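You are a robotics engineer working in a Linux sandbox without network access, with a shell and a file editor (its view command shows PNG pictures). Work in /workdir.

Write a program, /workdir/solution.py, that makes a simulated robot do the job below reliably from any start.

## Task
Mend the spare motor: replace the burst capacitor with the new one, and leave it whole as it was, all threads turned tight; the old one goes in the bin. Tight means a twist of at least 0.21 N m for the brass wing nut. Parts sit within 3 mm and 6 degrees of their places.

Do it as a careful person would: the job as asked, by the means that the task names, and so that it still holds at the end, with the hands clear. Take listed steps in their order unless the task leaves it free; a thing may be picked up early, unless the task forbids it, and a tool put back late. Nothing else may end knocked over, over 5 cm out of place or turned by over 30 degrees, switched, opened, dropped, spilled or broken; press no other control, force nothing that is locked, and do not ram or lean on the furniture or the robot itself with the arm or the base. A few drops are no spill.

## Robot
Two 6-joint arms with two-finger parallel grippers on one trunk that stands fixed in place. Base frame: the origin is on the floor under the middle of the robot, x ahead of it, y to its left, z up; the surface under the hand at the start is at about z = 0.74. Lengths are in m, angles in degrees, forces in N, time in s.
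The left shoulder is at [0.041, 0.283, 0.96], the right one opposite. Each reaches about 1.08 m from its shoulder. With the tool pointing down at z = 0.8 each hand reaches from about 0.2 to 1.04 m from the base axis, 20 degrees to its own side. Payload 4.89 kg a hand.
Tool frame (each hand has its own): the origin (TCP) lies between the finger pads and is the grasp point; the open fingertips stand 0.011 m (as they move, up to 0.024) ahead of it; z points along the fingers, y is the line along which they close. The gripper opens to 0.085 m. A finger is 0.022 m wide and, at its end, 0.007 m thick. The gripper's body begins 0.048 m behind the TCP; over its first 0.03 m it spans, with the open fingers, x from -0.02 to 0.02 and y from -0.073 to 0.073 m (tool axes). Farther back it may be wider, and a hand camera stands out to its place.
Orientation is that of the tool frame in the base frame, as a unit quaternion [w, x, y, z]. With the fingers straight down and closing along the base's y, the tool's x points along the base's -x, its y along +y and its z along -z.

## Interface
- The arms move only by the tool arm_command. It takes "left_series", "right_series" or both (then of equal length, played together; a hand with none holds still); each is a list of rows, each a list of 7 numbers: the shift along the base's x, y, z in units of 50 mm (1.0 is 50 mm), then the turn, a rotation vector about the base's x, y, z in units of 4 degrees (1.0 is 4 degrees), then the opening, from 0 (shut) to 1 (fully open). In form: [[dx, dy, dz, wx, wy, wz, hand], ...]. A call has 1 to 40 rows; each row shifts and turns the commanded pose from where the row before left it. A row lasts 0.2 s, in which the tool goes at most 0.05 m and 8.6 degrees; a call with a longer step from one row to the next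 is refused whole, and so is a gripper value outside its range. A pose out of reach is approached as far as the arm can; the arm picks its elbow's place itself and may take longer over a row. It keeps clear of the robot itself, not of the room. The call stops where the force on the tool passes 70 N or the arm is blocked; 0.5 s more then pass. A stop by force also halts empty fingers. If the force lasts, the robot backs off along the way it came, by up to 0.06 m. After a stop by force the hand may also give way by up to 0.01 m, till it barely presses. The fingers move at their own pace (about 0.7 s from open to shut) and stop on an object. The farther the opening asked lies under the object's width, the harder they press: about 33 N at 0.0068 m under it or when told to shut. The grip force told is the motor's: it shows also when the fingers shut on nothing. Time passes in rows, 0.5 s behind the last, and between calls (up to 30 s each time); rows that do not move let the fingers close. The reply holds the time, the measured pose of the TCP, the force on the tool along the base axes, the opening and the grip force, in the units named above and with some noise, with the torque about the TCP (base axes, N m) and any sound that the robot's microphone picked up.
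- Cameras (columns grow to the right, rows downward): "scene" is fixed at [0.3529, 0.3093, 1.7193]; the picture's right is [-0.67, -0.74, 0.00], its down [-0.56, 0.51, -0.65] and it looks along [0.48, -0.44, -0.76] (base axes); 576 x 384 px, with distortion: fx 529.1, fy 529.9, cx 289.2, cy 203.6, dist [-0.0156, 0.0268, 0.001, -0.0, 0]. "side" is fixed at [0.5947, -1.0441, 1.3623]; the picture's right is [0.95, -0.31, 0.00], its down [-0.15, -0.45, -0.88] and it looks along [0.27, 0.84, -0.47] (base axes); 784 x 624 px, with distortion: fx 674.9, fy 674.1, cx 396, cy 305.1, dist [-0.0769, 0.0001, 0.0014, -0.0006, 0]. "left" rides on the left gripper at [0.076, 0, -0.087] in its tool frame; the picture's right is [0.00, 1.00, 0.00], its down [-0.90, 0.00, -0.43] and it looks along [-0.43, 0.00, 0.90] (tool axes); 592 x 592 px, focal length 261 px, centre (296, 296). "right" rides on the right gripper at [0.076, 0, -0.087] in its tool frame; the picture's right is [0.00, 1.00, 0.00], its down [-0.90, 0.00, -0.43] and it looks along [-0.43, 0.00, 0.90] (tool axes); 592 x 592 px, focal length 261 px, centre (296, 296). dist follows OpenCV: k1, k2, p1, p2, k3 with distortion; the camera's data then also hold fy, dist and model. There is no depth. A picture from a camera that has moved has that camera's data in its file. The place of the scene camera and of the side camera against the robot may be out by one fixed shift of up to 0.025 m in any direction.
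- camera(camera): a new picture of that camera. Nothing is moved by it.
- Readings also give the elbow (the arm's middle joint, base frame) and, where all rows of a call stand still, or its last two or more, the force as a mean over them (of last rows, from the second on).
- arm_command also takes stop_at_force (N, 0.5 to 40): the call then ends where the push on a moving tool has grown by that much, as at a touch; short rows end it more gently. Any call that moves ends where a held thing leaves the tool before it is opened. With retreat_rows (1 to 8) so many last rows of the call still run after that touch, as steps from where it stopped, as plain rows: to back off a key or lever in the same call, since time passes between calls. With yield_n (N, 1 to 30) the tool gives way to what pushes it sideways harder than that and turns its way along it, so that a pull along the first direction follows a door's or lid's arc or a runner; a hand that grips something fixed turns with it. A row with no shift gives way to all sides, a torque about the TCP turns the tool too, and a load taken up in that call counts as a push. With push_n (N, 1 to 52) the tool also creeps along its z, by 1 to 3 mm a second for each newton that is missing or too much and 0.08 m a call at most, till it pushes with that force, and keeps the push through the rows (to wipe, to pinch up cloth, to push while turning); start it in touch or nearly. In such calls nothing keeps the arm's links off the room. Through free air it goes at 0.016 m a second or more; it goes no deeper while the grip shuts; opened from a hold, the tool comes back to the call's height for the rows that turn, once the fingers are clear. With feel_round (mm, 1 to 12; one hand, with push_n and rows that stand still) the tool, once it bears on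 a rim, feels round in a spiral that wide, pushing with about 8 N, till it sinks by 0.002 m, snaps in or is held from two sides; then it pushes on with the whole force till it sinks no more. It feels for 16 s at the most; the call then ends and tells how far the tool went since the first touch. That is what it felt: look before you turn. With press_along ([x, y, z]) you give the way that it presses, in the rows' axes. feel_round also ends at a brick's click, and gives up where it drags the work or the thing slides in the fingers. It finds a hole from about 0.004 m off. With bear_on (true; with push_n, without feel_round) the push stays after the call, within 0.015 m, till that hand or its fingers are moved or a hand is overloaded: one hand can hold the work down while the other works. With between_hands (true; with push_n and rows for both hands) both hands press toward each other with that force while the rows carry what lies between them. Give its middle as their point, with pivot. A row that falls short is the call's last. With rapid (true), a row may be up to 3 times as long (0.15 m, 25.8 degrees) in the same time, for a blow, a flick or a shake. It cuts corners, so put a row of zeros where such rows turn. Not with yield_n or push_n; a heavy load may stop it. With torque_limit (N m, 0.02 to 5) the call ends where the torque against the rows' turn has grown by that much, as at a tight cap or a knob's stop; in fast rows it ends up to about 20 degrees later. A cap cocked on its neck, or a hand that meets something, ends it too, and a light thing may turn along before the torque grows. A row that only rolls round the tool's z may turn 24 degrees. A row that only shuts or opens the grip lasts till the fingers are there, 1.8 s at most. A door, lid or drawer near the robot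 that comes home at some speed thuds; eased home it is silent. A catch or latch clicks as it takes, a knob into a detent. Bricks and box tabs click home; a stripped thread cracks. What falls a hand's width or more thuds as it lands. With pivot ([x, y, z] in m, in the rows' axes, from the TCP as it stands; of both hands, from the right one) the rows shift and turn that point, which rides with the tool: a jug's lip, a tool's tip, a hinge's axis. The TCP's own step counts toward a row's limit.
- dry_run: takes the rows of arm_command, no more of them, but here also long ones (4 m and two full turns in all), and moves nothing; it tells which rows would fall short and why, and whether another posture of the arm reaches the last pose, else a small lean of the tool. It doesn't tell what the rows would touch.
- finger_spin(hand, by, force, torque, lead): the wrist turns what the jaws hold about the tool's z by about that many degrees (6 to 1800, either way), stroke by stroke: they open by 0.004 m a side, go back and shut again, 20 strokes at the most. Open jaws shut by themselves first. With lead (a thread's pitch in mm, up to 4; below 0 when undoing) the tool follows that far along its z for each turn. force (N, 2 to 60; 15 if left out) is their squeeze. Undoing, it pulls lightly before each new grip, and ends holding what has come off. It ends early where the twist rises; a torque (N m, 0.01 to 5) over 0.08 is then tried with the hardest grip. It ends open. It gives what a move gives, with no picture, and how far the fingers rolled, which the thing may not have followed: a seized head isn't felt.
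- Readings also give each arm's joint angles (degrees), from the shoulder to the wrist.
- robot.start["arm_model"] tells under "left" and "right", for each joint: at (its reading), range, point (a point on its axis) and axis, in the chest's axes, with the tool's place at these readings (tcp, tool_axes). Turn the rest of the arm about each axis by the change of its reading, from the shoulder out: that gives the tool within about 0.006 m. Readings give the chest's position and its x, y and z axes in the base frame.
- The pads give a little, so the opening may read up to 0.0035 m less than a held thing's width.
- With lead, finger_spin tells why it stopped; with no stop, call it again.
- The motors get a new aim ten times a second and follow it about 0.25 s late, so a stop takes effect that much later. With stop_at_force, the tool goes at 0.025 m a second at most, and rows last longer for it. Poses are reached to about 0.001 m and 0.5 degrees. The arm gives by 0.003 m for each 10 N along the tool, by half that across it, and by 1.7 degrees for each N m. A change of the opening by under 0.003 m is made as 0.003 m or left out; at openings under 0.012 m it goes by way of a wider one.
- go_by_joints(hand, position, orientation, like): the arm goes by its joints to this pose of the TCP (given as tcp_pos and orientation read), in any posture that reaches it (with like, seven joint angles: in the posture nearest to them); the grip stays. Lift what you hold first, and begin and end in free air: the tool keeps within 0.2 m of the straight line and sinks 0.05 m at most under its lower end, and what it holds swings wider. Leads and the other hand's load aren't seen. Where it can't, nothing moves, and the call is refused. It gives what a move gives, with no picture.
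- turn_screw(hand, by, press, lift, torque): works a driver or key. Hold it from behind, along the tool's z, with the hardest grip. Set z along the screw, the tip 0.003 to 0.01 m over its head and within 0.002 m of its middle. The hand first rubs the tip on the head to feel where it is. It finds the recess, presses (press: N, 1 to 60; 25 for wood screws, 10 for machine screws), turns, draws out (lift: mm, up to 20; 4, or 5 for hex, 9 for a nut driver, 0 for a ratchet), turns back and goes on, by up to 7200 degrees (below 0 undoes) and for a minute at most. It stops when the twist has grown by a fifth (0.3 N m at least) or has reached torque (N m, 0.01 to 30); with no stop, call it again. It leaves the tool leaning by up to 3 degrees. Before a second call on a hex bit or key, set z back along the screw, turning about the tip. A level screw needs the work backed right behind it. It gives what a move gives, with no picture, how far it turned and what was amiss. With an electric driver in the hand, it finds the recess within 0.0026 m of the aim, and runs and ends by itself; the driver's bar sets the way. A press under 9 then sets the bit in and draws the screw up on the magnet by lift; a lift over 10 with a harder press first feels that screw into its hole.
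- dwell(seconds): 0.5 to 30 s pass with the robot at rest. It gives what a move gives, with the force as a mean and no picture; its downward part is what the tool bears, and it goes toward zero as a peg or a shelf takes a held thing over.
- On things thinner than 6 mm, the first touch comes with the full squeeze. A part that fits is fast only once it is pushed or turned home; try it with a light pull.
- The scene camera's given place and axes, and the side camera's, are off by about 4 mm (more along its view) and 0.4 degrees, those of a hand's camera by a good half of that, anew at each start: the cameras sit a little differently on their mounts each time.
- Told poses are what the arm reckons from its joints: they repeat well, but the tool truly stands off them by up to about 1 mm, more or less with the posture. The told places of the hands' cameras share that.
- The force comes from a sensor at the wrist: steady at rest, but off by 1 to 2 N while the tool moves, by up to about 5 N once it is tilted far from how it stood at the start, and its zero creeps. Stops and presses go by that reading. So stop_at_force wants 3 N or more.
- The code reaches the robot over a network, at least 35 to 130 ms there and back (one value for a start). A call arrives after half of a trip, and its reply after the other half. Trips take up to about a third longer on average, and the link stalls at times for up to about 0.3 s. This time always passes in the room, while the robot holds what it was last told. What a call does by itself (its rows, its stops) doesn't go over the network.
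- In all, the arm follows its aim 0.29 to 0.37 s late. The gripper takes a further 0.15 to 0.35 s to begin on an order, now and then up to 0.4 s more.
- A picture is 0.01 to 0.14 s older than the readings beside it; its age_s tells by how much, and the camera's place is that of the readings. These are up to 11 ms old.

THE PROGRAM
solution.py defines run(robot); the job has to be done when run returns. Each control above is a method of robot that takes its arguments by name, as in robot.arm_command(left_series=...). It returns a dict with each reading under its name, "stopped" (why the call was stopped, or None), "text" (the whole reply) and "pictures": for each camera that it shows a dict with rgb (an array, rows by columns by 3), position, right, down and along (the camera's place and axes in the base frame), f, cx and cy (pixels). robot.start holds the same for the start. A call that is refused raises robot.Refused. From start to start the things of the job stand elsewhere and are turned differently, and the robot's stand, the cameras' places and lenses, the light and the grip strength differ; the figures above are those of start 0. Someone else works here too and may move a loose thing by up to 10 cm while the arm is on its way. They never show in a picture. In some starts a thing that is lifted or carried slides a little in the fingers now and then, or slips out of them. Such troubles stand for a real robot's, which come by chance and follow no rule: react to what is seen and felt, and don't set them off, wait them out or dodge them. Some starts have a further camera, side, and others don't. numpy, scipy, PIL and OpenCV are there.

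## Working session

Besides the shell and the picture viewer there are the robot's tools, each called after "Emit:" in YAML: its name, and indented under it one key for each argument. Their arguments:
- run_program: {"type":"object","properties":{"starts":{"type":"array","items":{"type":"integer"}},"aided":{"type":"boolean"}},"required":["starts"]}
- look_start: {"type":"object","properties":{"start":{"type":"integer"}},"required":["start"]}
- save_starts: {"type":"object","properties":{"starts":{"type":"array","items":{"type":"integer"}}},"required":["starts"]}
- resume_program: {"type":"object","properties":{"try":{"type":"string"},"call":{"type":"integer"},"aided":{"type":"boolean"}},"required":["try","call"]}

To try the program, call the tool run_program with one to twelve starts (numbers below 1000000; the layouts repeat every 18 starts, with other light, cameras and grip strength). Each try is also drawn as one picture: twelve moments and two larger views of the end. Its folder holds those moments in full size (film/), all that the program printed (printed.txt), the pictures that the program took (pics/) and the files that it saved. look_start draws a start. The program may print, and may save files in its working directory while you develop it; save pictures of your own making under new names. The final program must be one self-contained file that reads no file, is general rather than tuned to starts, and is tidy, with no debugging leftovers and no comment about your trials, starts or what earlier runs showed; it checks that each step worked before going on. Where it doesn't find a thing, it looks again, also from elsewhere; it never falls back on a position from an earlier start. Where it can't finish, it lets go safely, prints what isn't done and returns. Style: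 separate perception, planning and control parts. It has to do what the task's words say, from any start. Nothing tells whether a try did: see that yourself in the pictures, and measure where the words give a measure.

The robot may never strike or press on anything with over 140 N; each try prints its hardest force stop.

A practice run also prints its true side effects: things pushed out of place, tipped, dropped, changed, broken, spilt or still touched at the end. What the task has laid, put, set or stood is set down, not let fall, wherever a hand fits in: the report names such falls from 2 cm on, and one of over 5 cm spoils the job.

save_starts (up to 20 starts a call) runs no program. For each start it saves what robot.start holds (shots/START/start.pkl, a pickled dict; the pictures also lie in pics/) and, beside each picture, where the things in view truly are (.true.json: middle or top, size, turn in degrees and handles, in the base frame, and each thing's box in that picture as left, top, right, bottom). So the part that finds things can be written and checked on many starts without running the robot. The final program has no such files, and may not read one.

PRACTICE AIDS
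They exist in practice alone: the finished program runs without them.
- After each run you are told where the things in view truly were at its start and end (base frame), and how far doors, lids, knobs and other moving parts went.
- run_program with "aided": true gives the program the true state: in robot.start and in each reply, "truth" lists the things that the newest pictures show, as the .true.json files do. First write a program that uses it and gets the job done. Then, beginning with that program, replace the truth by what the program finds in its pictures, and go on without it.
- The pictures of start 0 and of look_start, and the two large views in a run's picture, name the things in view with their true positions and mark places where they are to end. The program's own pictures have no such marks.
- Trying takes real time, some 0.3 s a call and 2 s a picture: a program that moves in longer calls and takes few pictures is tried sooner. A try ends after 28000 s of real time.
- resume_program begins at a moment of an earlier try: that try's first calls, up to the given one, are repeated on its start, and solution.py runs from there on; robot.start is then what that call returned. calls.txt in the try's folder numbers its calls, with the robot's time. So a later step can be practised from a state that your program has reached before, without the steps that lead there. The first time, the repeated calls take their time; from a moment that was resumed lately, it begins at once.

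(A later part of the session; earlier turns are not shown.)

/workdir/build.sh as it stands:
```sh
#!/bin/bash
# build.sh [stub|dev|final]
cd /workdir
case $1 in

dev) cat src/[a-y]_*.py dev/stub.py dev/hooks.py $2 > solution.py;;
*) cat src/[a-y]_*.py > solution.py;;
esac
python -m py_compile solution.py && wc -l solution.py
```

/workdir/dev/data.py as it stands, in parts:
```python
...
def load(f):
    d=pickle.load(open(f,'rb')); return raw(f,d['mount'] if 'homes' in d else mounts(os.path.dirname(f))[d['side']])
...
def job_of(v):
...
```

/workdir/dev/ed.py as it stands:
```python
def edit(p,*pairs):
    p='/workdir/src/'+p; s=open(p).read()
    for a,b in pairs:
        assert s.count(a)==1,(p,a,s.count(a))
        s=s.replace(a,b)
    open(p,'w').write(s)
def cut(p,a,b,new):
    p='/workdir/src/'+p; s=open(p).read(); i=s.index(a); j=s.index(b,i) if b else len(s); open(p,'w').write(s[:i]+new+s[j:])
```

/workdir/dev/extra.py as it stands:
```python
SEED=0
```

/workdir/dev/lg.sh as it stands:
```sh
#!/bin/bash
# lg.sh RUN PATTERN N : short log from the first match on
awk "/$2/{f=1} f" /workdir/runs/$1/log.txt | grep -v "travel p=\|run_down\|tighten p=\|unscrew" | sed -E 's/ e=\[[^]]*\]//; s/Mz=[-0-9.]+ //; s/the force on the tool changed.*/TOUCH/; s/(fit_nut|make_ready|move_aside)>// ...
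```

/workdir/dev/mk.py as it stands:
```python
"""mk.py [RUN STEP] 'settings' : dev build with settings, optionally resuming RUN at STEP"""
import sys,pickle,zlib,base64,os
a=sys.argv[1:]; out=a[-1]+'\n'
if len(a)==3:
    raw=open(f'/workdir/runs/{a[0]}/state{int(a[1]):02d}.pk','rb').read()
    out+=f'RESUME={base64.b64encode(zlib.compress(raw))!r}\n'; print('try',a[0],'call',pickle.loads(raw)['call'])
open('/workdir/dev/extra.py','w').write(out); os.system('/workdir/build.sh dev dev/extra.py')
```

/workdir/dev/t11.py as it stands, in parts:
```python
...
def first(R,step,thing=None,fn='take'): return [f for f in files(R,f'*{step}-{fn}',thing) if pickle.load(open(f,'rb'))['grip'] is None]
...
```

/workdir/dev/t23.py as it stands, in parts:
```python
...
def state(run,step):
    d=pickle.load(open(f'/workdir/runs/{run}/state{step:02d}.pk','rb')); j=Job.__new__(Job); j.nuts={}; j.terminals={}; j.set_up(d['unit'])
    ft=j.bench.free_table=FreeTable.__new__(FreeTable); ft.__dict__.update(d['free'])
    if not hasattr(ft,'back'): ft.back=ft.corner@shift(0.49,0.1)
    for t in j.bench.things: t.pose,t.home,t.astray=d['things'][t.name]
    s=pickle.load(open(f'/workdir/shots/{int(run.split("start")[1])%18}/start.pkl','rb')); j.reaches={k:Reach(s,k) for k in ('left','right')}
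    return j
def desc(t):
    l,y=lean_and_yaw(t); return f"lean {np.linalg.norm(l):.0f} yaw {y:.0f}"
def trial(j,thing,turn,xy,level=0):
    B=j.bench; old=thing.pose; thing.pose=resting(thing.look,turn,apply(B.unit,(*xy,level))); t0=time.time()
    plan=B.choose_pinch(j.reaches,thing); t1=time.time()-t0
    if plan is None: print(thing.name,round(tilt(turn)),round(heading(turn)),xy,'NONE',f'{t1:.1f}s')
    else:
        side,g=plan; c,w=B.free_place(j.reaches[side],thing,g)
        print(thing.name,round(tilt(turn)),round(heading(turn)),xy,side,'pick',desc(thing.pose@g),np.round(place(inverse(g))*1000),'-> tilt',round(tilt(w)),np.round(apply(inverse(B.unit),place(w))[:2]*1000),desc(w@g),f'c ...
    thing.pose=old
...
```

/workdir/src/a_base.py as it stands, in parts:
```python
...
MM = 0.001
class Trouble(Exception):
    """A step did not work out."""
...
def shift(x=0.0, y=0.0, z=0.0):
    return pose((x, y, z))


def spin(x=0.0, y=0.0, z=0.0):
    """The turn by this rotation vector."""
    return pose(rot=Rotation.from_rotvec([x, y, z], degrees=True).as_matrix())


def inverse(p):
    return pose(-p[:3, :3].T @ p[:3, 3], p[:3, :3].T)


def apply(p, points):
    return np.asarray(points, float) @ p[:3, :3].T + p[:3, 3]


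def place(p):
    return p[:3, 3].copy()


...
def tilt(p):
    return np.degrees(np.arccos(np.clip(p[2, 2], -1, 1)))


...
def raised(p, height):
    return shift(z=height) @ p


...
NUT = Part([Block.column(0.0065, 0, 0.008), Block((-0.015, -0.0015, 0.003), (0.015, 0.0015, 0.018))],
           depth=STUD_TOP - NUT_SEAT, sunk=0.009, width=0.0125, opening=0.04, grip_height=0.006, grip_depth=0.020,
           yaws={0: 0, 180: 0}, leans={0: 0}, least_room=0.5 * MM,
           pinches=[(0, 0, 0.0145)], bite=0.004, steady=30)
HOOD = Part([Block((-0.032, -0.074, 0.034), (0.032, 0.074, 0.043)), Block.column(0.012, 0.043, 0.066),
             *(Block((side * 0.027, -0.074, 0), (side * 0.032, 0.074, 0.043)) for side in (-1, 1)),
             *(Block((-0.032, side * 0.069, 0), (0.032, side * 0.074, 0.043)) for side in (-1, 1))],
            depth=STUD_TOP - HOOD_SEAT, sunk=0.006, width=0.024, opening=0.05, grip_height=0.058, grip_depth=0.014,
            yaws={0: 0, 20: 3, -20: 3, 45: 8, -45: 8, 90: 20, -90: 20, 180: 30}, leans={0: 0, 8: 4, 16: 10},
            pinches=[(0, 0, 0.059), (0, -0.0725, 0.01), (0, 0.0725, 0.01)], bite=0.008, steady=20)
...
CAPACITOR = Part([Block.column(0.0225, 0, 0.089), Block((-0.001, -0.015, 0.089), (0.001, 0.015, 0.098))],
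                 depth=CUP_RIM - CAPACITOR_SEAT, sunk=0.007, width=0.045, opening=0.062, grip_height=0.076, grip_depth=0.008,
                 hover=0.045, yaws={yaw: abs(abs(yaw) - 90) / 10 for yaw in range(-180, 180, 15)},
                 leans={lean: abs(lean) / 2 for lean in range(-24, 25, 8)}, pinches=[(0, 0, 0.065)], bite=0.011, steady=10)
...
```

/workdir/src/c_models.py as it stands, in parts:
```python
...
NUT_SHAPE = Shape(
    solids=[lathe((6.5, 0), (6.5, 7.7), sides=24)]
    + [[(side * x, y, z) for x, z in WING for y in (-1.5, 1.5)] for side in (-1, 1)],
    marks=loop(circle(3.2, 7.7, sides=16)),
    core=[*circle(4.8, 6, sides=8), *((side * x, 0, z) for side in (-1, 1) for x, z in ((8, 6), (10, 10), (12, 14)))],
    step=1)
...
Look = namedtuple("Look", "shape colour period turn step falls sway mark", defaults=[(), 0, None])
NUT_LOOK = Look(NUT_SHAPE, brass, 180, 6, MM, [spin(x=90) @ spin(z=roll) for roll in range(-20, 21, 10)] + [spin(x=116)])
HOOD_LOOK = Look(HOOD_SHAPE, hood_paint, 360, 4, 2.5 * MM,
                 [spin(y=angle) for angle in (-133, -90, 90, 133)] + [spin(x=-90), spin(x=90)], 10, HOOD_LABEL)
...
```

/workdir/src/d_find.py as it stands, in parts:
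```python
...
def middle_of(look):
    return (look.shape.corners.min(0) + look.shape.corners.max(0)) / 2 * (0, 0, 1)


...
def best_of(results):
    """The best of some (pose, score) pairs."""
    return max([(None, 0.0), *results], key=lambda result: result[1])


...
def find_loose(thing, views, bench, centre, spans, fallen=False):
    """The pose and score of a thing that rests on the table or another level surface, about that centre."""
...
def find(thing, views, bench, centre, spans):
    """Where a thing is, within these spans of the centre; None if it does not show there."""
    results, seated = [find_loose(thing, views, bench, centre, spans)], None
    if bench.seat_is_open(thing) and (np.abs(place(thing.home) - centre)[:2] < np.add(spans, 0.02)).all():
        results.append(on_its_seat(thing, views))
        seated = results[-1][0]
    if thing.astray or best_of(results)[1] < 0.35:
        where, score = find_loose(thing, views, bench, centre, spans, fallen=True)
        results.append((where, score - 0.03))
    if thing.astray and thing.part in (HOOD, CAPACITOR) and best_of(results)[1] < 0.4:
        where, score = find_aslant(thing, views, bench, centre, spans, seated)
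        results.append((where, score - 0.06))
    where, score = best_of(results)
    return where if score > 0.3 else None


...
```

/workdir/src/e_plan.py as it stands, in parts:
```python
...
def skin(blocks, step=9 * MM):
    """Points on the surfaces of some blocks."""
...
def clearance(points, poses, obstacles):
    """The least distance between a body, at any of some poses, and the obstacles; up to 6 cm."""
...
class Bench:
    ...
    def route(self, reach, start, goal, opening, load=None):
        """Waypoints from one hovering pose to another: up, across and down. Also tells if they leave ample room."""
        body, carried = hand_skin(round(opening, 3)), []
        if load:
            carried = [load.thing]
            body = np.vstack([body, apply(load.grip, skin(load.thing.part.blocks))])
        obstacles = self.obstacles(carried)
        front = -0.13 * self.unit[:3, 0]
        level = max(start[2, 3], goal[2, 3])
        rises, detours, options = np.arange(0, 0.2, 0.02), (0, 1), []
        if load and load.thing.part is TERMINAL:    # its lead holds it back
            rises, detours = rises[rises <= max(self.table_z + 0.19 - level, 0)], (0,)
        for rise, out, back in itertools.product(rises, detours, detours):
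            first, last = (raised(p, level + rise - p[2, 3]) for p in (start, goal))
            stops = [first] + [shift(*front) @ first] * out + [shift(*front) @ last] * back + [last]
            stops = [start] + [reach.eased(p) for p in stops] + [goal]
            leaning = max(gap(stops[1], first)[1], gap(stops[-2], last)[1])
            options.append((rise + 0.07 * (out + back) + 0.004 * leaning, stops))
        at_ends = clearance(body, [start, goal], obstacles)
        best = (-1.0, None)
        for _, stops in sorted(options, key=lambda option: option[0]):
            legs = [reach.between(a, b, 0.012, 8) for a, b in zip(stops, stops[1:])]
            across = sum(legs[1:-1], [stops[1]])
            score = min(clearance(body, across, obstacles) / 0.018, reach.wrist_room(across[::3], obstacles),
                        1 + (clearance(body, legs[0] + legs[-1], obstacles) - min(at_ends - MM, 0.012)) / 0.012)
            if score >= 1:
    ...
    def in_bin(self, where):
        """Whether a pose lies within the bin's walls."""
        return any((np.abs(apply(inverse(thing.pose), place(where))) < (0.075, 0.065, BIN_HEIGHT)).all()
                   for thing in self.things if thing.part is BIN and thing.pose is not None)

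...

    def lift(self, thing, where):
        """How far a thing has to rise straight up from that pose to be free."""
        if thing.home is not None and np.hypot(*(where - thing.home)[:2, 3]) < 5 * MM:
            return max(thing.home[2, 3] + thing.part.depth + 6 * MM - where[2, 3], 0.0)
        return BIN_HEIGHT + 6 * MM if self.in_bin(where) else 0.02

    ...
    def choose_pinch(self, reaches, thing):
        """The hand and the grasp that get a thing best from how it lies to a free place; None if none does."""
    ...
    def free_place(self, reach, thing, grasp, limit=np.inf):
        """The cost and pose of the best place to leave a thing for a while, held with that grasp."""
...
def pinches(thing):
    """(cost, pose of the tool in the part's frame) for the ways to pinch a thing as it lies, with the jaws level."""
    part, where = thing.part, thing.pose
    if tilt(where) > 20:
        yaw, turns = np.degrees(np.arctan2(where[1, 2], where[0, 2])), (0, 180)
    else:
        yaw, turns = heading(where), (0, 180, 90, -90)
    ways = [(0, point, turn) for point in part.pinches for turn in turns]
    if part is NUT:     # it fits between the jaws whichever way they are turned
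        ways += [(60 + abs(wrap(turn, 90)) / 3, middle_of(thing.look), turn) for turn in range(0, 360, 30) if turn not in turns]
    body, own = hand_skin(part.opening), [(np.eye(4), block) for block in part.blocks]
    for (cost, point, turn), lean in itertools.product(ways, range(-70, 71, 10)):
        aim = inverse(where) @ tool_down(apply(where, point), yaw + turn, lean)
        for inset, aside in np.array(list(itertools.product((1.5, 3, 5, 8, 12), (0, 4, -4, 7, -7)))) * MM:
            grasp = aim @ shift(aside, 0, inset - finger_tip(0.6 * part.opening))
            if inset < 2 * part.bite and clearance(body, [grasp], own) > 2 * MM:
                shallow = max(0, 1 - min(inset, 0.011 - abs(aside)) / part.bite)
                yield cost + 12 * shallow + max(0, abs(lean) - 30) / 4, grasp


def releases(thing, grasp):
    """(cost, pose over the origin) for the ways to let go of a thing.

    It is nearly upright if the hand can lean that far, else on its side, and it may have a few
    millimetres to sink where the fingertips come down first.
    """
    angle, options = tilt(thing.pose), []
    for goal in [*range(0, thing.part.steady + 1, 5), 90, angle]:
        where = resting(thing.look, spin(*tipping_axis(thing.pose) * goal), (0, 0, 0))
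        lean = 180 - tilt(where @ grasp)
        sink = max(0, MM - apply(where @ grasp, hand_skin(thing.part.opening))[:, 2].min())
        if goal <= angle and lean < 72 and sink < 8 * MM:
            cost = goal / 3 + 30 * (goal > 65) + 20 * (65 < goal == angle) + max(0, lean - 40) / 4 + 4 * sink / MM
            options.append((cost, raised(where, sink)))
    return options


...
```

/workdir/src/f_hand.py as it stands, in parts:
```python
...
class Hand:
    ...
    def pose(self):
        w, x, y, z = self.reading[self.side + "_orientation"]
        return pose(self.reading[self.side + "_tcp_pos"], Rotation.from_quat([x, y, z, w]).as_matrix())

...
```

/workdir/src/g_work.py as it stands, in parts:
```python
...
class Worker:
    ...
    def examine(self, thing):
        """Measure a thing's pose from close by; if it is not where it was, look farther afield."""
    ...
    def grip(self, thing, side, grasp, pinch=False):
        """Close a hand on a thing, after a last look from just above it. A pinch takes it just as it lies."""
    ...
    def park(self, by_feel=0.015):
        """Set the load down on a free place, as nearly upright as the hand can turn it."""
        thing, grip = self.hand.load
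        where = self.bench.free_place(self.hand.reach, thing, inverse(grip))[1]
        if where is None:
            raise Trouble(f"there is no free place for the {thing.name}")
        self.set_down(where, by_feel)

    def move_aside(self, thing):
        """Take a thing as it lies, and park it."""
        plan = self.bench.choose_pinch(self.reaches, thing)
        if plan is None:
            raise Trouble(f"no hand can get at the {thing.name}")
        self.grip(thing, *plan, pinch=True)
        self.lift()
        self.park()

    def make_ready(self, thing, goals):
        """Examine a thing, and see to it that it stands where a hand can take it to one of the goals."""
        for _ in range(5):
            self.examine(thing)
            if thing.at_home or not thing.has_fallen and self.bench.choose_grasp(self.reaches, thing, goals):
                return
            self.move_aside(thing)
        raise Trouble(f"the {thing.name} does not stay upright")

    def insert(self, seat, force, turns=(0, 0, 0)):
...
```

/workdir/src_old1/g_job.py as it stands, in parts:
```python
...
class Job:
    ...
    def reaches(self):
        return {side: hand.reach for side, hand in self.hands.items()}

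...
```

```bash
cd /workdir && cat > /tmp/e.py <<'EOF'
exec(open('/workdir/dev/ed.py').read())
edit('c_models.py',
("NUT_LOOK = Look(NUT_SHAPE, brass, 180, 6, MM, [spin(x=90) @ spin(z=roll) for roll in range(-20, 21, 10)] + [spin(x=116)])",
 "NUT_LOOK = Look(NUT_SHAPE, brass, 180, 6, MM,\n                [spin(x=90) @ spin(z=roll) for roll in range(-20, 21, 10)] + [spin(x=116), spin(x=179)])"))
edit('d_find.py',("    if thing.astray or best_of(results)[1] < 0.35:\n","    if thing.astray or best_of(results)[1] < 0.45:\n"))
edit('e_plan.py',
("    def lift(self, thing, where):\n",'''    def neighbour(self, thing):
        """The nearest thing that crowds this one and can be moved; None if there is none."""
        outline = skin(thing.part.blocks)
        rooms = {other: clearance(outline, [thing.pose], [(other.pose, block) for block in other.part.blocks])
                 for other in self.things if other.part in (NUT, HOOD, CAPACITOR) and other is not thing
                 and other.pose is not None and not other.at_home and not self.in_bin(other.pose)}
        return min((other for other in rooms if rooms[other] < 0.05), key=rooms.get, default=None)

    def lift(self, thing, where):
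'''))
cut('g_work.py',"    def move_aside(self, thing):","    def make_ready(",'''    def move_aside(self, thing):
        """Take a thing as it lies, and park it; if it is hemmed in, its neighbour goes first."""
        plan, neighbour = self.bench.choose_pinch(self.reaches, thing), self.bench.neighbour(thing)
        if plan is None and neighbour:
            self.examine(neighbour)
            self.carry_off(neighbour, self.bench.choose_pinch(self.reaches, neighbour))
            self.examine(thing)
            plan = self.bench.choose_pinch(self.reaches, thing)
        self.carry_off(thing, plan)

    def carry_off(self, thing, plan):
        if plan is None:
            raise Trouble(f"no hand can get at the {thing.name}")
        self.grip(thing, *plan, pinch=True)
        self.lift()
        self.park()

''')
EOF
python /tmp/e.py
cat > dev/t42.py <<'EOF'
__name__='x'
exec(open('/workdir/dev/t23.py').read())
run='/workdir/runs/047_start205'
for a,b in ((71,72),(77,78),(85,86),(93,94),(66,67),(102,103)):
    vs=[load(glob.glob(f'{run}/v{n:03d}*.pkl')[0]) for n in (a,b)]; j=job_of(vs[0]); t=j.thing; t.astray=True
    top=apply(t.pose,middle_of(t.look)); t0=time.time()
    up=find_loose(t,vs,j.bench,top,(0.015,0.015)); fl=find_loose(t,vs,j.bench,top,(0.015,0.015),True)
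    print(a,'upright',round(up[1],2),'fallen',round(fl[1],2),round(tilt(fl[0])),np.round(apply(fl[0],middle_of(t.look))*1000,1),f'{time.time()-t0:.1f}s')
j=state('047_start205',33)
for yaw in (0,30,90,130): trial(j,j.nuts['left'],spin(z=yaw)@spin(x=179),(-0.11,0.08))
j=state('047_start204',47); B=j.bench; n=B.neighbour(j.old); print(n.name)
plan=B.choose_pinch(j.reaches,n); print(plan[0],desc(n.pose@plan[1]),np.round(place(inverse(plan[1]))*1000))
c,w=B.free_place(j.reaches[plan[0]],n,plan[1]); print(c,np.round(place(w)*1000),tilt(w),np.round(place(n.pose)*1000)); n.pose=w
plan=B.choose_pinch(j.reaches,j.old); print(plan and (plan[0],desc(j.old.pose@plan[1])))
EOF
python dev/t42.py; cat runs/04[57]_*/log.txt | grep "^  find" | grep "(0.015" | sed -E 's/^  find ([a-z ]+) \(0.015, 0.015\) .* t([0-9]+) \[([0-9.]+)(.*)/\1 \3/' | awk '{k=$(NF-1); v=$NF; if (v+0>0) {n[k]++; if(v<0.45) lo[k]++}} END{for(k in n) print k,n[k],lo[k]+0}'
```

```text
71 upright 0.42 fallen 0.71 179 [702.9 -27.  749.6] 0.9s
77 upright 0.36 fallen 0.69 179 [685.4   8.3 749.3] 0.8s
85 upright 0.36 fallen 0.67 179 [685.4   7.4 749.3] 0.8s
93 upright 0.35 fallen 0.67 179 [683.    8.1 749. ] 0.8s
66 upright 0.7 fallen 0.33 179 [684.1   7.6 749.6] 0.8s
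102 upright 0.68 fallen 0.51 179 [694.  -43.2 749.7] 0.9s
left wing nut 179 0 (-0.11, 0.08) right pick lean 0 yaw 90 [-7.  0.  6.] -> tilt 179 [-122.   60.] lean 0 yaw 0 c=121 4.9s
left wing nut 179 30 (-0.11, 0.08) left pick lean 0 yaw -60 [-4.  0.  6.] -> tilt 179 [-122.   60.] lean 0 yaw -0 c=122 5.3s
left wing nut 179 90 (-0.11, 0.08) left pick lean 0 yaw -0 [-4. -0.  6.] -> tilt 179 [-122.   60.] lean 0 yaw -0 c=122 5.3s
left wing nut 179 130 (-0.11, 0.08) left pick lean 0 yaw 40 [-4.  0.  6.] -> tilt 179 [-122.   60.] lean 0 yaw -0 c=122 5.2s
new capacitor
right lean 20 yaw 2 [-22.  -0.  71.]
12.925668343456586 [645. 130. 740.] 0.0 [ 614. -160.  739.]
('right', 'lean 20 yaw -30')
terminal 32 0
nut 172 6
capacitor 80 25
bin 41 0
0.04] 1 0
0.0] 2 0
0.06] 1 0
0.1] 1 0
0.11] 1 0
0.08] 1 0
hood 53 35
0.17] 1 0
```

```bash
cd /workdir && cat > /tmp/e.py <<'EOF'
exec(open('/workdir/dev/ed.py').read())
edit('e_plan.py',
(" for turn in range(0, 360, 30) if turn not in turns]"," for turn in range(0, 360, 30)]"),
("""            cost = goal / 3 + 30 * (goal > 65) + 20 * (65 < goal == angle) + max(0, lean - 40) / 4 + 4 * sink / MM
            options.append((cost, raised(where, sink)))
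""","""            fallen = 0 if goal <= 65 else 30 if goal < angle else goal - 40
            options.append((goal / 3 + fallen + max(0, lean - 40) / 4 + 4 * sink / MM, raised(where, sink)))
"""))
EOF
python /tmp/e.py; python dev/t42.py | tail -8; python dev/t23.py | head -6 | cut -c1-170
```

```text
left wing nut 179 0 (-0.11, 0.08) right pick lean 30 yaw 90 [-9.  0. 14.] -> tilt 90 [-125. -276.] lean 59 yaw 0 c=90 5.3s
left wing nut 179 30 (-0.11, 0.08) left pick lean 0 yaw -60 [-4.  0.  6.] -> tilt 179 [-122.   60.] lean 0 yaw -0 c=211 6.1s
left wing nut 179 90 (-0.11, 0.08) left pick lean 0 yaw -0 [-4. -0.  6.] -> tilt 179 [-122.   60.] lean 0 yaw -0 c=211 6.2s
left wing nut 179 130 (-0.11, 0.08) left pick lean 0 yaw 40 [-4.  0.  6.] -> tilt 179 [-122.   60.] lean 0 yaw -0 c=211 7.1s
new capacitor
right lean 20 yaw 2 [-22.  -0.  71.]
12.925668343456586 [645. 130. 740.] 0.0 [ 614. -160.  739.]
('right', 'lean 20 yaw -30')
right wing nut 90 0 (-0.11, -0.08) right pick lean 30 yaw -90 [ 6.  0. 26.] -> tilt 20 [-113.  -60.] lean 40 yaw -0 c=18 5.4s
right wing nut 117 0 (-0.11, -0.08) right pick lean 20 yaw 90 [-7.  0. 20.] -> tilt 90 [-101. -108.] lean 7 yaw 0 c=72 9.7s
right wing nut 90 20 (-0.11, -0.08) right pick lean 30 yaw -90 [ 6. -0. 26.] -> tilt 20 [-113.  -60.] lean 40 yaw 0 c=18 5.9s
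right wing nut 90 130 (-0.11, -0.08) right pick lean 20 yaw 40 [ 7. -0. 23.] -> tilt 30 [-114.  -60.] lean 40 yaw -0 c=21 6.2s
right wing nut 117 130 (-0.11, -0.08) right pick lean 0 yaw 40 [20.  0. 14.] -> tilt 90 [-134.  -75.] lean 27 yaw -90 c=78 7.4s
right wing nut 90 150 (-0.11, -0.08) right pick lean 20 yaw 40 [ 7. -0. 23.] -> tilt 30 [-114.  -60.] lean 40 yaw -0 c=21 6.3s
```

```bash
cd /workdir && cat > /tmp/e.py <<'EOF'
exec(open('/workdir/dev/ed.py').read())
edit('e_plan.py',
("            fallen = 0 if goal <= 65 else 30 if goal < angle else goal - 40\n","            fallen = 0 if goal <= 65 else 30 if goal == 90 < angle else 50\n"),
("90, angle]:","90, min(angle, 150)]:"),
("""    It is nearly upright if the hand can lean that far, else on its side, and it may have a few
    millimetres to sink where the fingertips come down first.
""","""    It is nearly upright if the hand can lean that far, else on its side or leaning so that it settles
    there, and it may have a few millimetres to sink where the fingertips come down first.
"""))
EOF
python /tmp/e.py; python dev/t42.py | tail -8 | head -4; python dev/mk.py 047_start205 33 'LAST=13'; python - <<'EOF'
import pickle
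print(pickle.load(open('/workdir/runs/047_start204/state27.pk','rb'))['call'])
EOF
```

```text
left wing nut 179 0 (-0.11, 0.08) right pick lean 30 yaw 90 [-0.  0.  9.] -> tilt 150 [-106.  132.] lean 1 yaw 0 c=112 16.6s
left wing nut 179 30 (-0.11, 0.08) right pick lean 0 yaw -60 [ 7. -0.  7.] -> tilt 150 [-134.  -64.] lean 29 yaw 90 c=121 10.5s
left wing nut 179 90 (-0.11, 0.08) right pick lean 0 yaw -0 [ 7. -0.  7.] -> tilt 150 [-134.  -64.] lean 29 yaw 90 c=121 11.7s
left wing nut 179 130 (-0.11, 0.08) right pick lean 0 yaw 40 [ 7. -0.  7.] -> tilt 150 [-134.  -64.] lean 29 yaw 90 c=121 17.5s
2152 solution.py
try 047_start205 call 408
222
```

Emit:
resume_program:
  try: "047_start205"
  call: 408
  aided: true

```text
start 205: the program ran to its end; ended at 1392 s after 118 calls; force stops 0; side effects: none; picture: runs/048_start205/film.png
truly, at the start (base frame, m): new capacitor middle [0.725, -0.314, 0.789], turned -18.0 degrees; green terminal hood middle [0.805, -0.1, 0.881], turned -90.0 degrees; brass wing nut middle [0.805, -0.044, 0.9], turned -90.0 degrees; brass wing nut middle [0.805, -0.156, 0.9], turned -90.0 degrees; burst capacitor middle [0.803, -0.1, 0.813], turned -90.0 degrees; scrap tray top [0.815, 0.18, 0.744], turned -100.0 degrees; bin middle [0.815, 0.18, 0.765], turned -100.0 degrees
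truly, at the end (base frame, m): new capacitor middle [0.803, -0.1, 0.813], turned -90.0 degrees; green terminal hood middle [0.805, -0.1, 0.881], turned -90.0 degrees; brass wing nut middle [0.805, -0.044, 0.9], turned 81.0 degrees; brass wing nut middle [0.805, -0.156, 0.9], turned -93.0 degrees; burst capacitor middle [0.815, 0.179, 0.793], turned -93.0 degrees; scrap tray top [0.815, 0.18, 0.744], turned -100.0 degrees
```

```bash
cd /workdir && dev/lg.sh 048_start205 "STEP 13" 50 170 | grep "find\|lower\|set_jaws\|TROUBLE\|held" | sed -E 's/F=\[[^]]*\] //'; python dev/mk.py 047_start204 27 'LAST=8'
```

```text
  find left wing nut (0.015, 0.015) None [0.07, 0.07, 0.08, 0.1, 0.07, 0.04, 0.06, 0.04] 1.4s 
  find left wing nut (0.13, 0.13) [703.  -27.5 758.3] y-164.4 t179 [0.64, 0.27, 0.24, 0.22, 0.2, 0.12, 0.45, 0.42, 0.24, 0.39, 0.13, 0.15, 0.42, 0.28] 17.2s 
  find left wing nut (0.015, 0.015) [702.9 -26.9 758.5] y15.6 t179 [0.42, 0.72, 0.72] 0.9s 
1093 r carry_off>grip>lower p=[702.7 -26.8 765. ] yaw=105.9 lean=[-19.3  -5.7] w=40.1   TOUCH
1095 r carry_off>grip>set_jaws p=[702.5 -26.7 765.7] yaw=106.1 lean=[-19.3  -5.7] w=29.9   
  held left wing nut [ 0.  -0.  -0.1] 0.3 [0.76, 0.77] 0.1s ERR [0.4 0.  1.6] 9.7
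1114 r carry_off>park>set_down>lower p=[ 680.8 -376.8  764.4] yaw=0.4 lean=[-2.9 48.9] w=29.9 h=-133.5  TOUCH
1116 r carry_off>park>set_down>let_go>set_jaws p=[ 680.9 -376.8  764.4] yaw=0.4 lean=[-2.9 48.9] w=40.5   
  find left wing nut (0.015, 0.015) [ 687.3 -380.7  747.3] y-110.5 t90 [0.2, 0.2, 0.65, 0.64, 0.27] 1.4s ERR [ 0.5 -0.6  1.5] -20.5
1169 r carry_off>grip>lower p=[ 663.6 -380.5  764.2] yaw=2.1 lean=[  1.3 -40.2] w=40.1   TOUCH
1171 r carry_off>grip>set_jaws p=[ 664.2 -380.7  766.5] yaw=2.0 lean=[  1.5 -40.2] w=12.2   
  held left wing nut [0. 0. 0.] 0.0 [0.15, 0.16] 0.1s ERR [6.7 5.9 6.4] 51.2
1192 r carry_off>park>set_down>lower p=[682.7 -53.1 771. ] yaw=-135.1 lean=[ 28.3 -28.3] w=11.9 h=-144.4  TOUCH
1193 r carry_off>park>set_down>let_go>set_jaws p=[682.7 -53.1 771. ] yaw=-135.1 lean=[ 28.3 -28.3] w=40.1   
  find left wing nut (0.015, 0.015) [688.2 -48.6 740.8] y63.7 t0 [0.71, 0.71, 0.47, 0.48] 1.0s ERR [0.2 0.4 0.8] -0.3
1224 r take>grip>set_jaws p=[688.3 -48.9 766.7] yaw=64.0 lean=[0.1 0.1] w=12.9   
2152 solution.py
try 047_start204 call 222
```

Emit:
resume_program:
  try: "047_start204"
  call: 222
  aided: true

```text
start 204: the program ran to its end; ended at 874 s after 118 calls; force stops 0; side effects: none; picture: runs/049_start204/film.png
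truly, at the start (base frame, m): new capacitor middle [0.616, -0.158, 0.789], turned 143.0 degrees; green terminal hood middle [0.755, -0.05, 0.881], turned -90.0 degrees; brass wing nut middle [0.755, 0.006, 0.9], turned -90.0 degrees; brass wing nut middle [0.755, -0.106, 0.9], turned -90.0 degrees; burst capacitor middle [0.753, -0.05, 0.813], turned -90.0 degrees; scrap tray top [0.744, 0.282, 0.744], turned -57.0 degrees; green motor lead middle [0.81, -0.105, 0.829]; bin middle [0.744, 0.282, 0.765], turned -57.0 degrees
truly, at the end (base frame, m):
```

```bash
cd /workdir && dev/lg.sh 049_start204 "STEP 7" 150 170 | grep "STEP\|find\|lower\|set_jaws\|TROUBLE\|held" | sed -E 's/F=\[[^]]*\] //'
```

```text
STEP 7 put the burst capacitor in the bin call 222 state 7
  find bin (0.015, 0.015) [744.4 283.1 738.6] y-56.6 t0 [0.72] 0.2s 
  find burst capacitor (0.015, 0.015) None [0.02, 0.06, 0.04, 0.07, 0.09, 0.18] 2.3s 
  find burst capacitor (0.13, 0.13) [591.1 -81.2 762.3] y-32.6 t91 [0.25, 0.13, 0.22, 0.16, 0.18, 0.13, 0.28, 0.13, 0.23, 0.18, 0.14, 0.14, 0.12, 0.23] 8.4s 
  find burst capacitor (0.015, 0.015) [ 667.6 -124.4  761.4] y151.2 t90 [0.17, 0.45] 0.5s 
  find burst capacitor (0.015, 0.015) [591.1 -81.  761.3] y-32.5 t90 [0.17, 0.47] 0.5s 
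  find new capacitor (0.015, 0.015) [ 613.8 -161.2  739.3] y2.1 t0 [0.52] 0.1s 
662 r scrap_old>carry_off>grip>set_jaws p=[ 617.  -160.9  813.8] yaw=1.7 lean=[-0.8 20. ] w=44.8   
  held new capacitor [ 0.3 -0.2  0. ] 0.1 [0.37, 0.41] 0.2s 
676 r scrap_old>carry_off>park>set_down>lower p=[647.7 130.2 813.6] yaw=0.3 lean=[-0.2 20.1] w=44.8 h=-24.6  TOUCH
677 r scrap_old>carry_off>park>set_down>let_go>set_jaws p=[647.7 130.2 813.5] yaw=0.3 lean=[-0.2 20.1] w=62.1   
  find burst capacitor (0.015, 0.015) [591.2 -81.1 760.8] y-32.6 t90 [0.19, 0.45] 0.5s 
709 r scrap_old>carry_off>grip>set_jaws p=[ 654.5 -117.   774. ] yaw=-29.4 lean=[10.3 17.5] w=44.5   
  held burst capacitor [ 0.1  0.8 -4.9] 3.6 [0.37, 0.51] 0.2s 
724 r scrap_old>carry_off>park>set_down>lower p=[620.3 -50.5 812.9] yaw=1.1 lean=[  0.5 -72.8] w=44.5 h=-21.6  TOUCH
725 r scrap_old>carry_off>park>set_down>let_go>set_jaws p=[620.3 -50.4 812.8] yaw=1.1 lean=[  0.5 -72.8] w=61.6   
  find burst capacitor (0.015, 0.015) [636.5 -51.  738.4] y0.8 t0 [0.38, 0.16] 0.6s 
759 l scrap_old>take>grip>set_jaws p=[636.6 -51.6 822.2] yaw=-80.4 lean=[-0.2 -0.1] w=44.8   
  held burst capacitor [ 0.4 -0.1 -0.3] 15.1 [0.41, 0.44] 0.2s 
  find bin (0.12, 0.12) [744.5 281.4 739. ] y-56.6 t0 [0.41, 0.09, 0.1] 0.2s 
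  held burst capacitor [ 0.3  0.1 -0.3] 1.8 [0.4, 0.48] 0.2s 
777 l scrap_old>set_down>lower p=[744.9 280.6 826.3] yaw=-106.8 lean=[-0.  -0.3] w=44.8 h=-20.7  TOUCH
779 l scrap_old>set_down>let_go>set_jaws p=[744.9 280.6 826.3] yaw=-106.8 lean=[-0.  -0.3] w=62.1   
  find burst capacitor (0.015, 0.015) [745.8 282.5 743.4] y3.2 t0 [0.47, 0.36] 0.2s 
STEP 8 seat the new capacitor call 309 state 8
  find new capacitor (0.015, 0.015) [644.3 130.7 739.8] y5.5 t0 [0.54] 0.2s 
  LOOK 029_l_seat_new-find_key new capacitor 
  LOOK 030_l_seat_new-find_key new capacitor 
  LOOK 031_l_seat_new-find_key new capacitor 
839 r seat_new>take>grip>set_jaws p=[644.1 130.3 824. ] yaw=-39.2 lean=[ 0.1 -0. ] w=44.8   
  held new capacitor [ 0.   0.1 -0.2] 0.1 [0.71, 0.73] 0.2s 
855 r seat_new>insert>lower p=[754.7 -50.8 848. ] yaw=89.9 lean=[-0.1 -0.1] w=44.8 h=0.2  
857 r seat_new>let_go>set_jaws p=[754.7 -50.8 848. ] yaw=89.9 lean=[-0.1 -0.1] w=62.1   
  find new capacitor (0.015, 0.015) [754.5 -50.3 762.7] y-1.8 t0 [0.68, 0.64, 0.38, 0.68] 0.2s 
```

View /workdir/runs/049_start204/film.png

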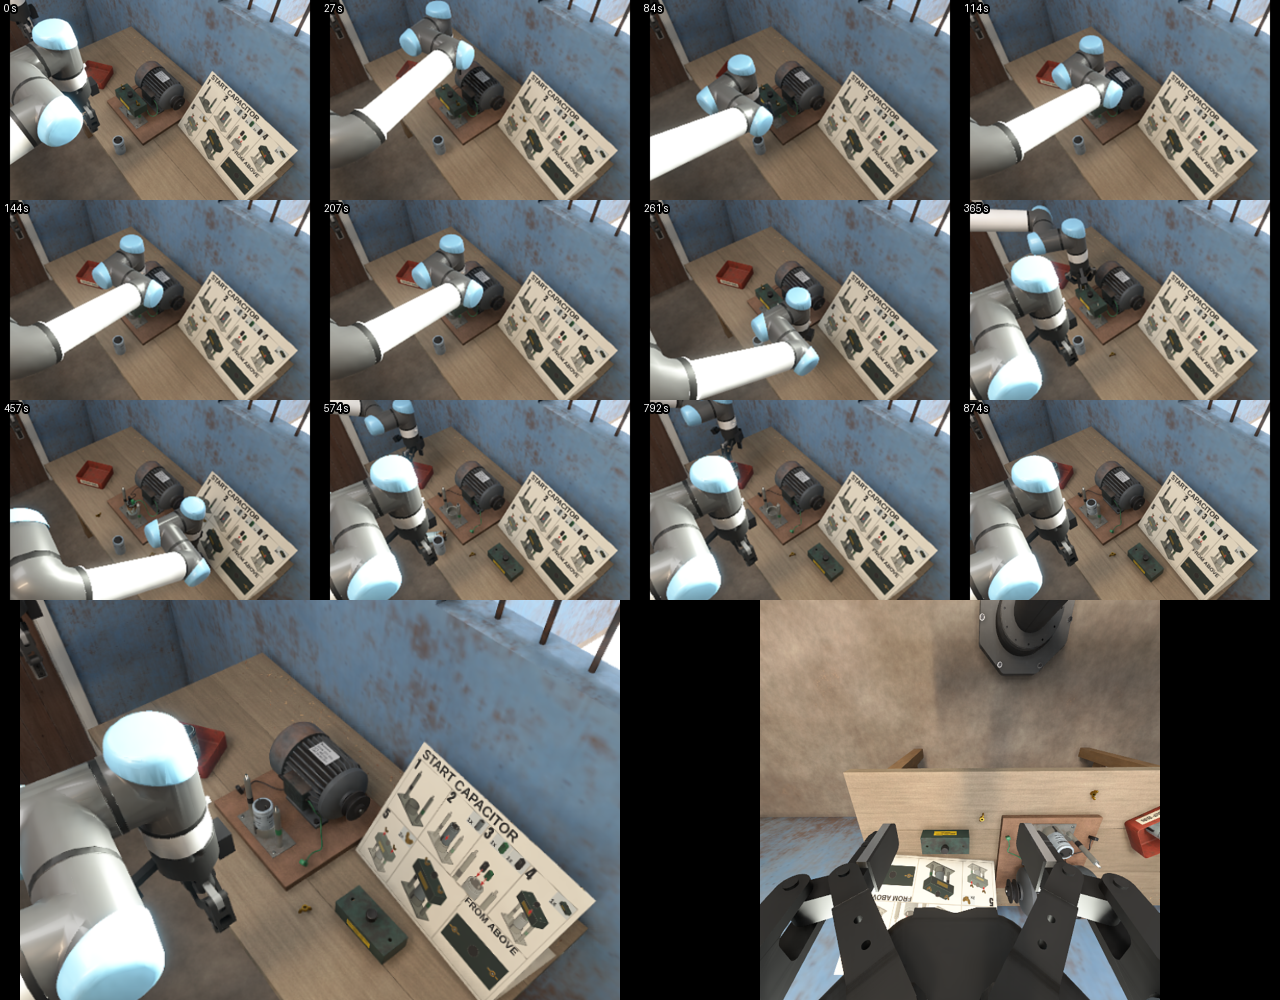

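```bash
cd /workdir && cat > /tmp/e.py <<'EOF'
exec(open('/workdir/dev/ed.py').read())
edit('e_plan.py',
("        front = -0.13 * self.unit[:3, 0]\n","        front = -self.unit[:3, 0]\n"),
("np.arange(0, 0.2, 0.02), (0, 1), []","np.arange(0, 0.2, 0.02), (0, 0.085, 0.13), []"),
("            stops = [first] + [shift(*front) @ first] * out + [shift(*front) @ last] * back + [last]\n",
 "            stops = [first, *(shift(*way * front) @ p for way, p in ((out, first), (back, last)) if way), last]\n"),
("rise + 0.07 * (out + back) + 0.004 * leaning","rise + 0.55 * (out + back) + 0.004 * leaning"))
EOF
python /tmp/e.py; python dev/mk.py 'DROPS={2:1,3:1,4:1,7:1,8:1,11:1,12:1,13:1}; SEED=1; LAST=13'
```

```text
2151 solution.py
```

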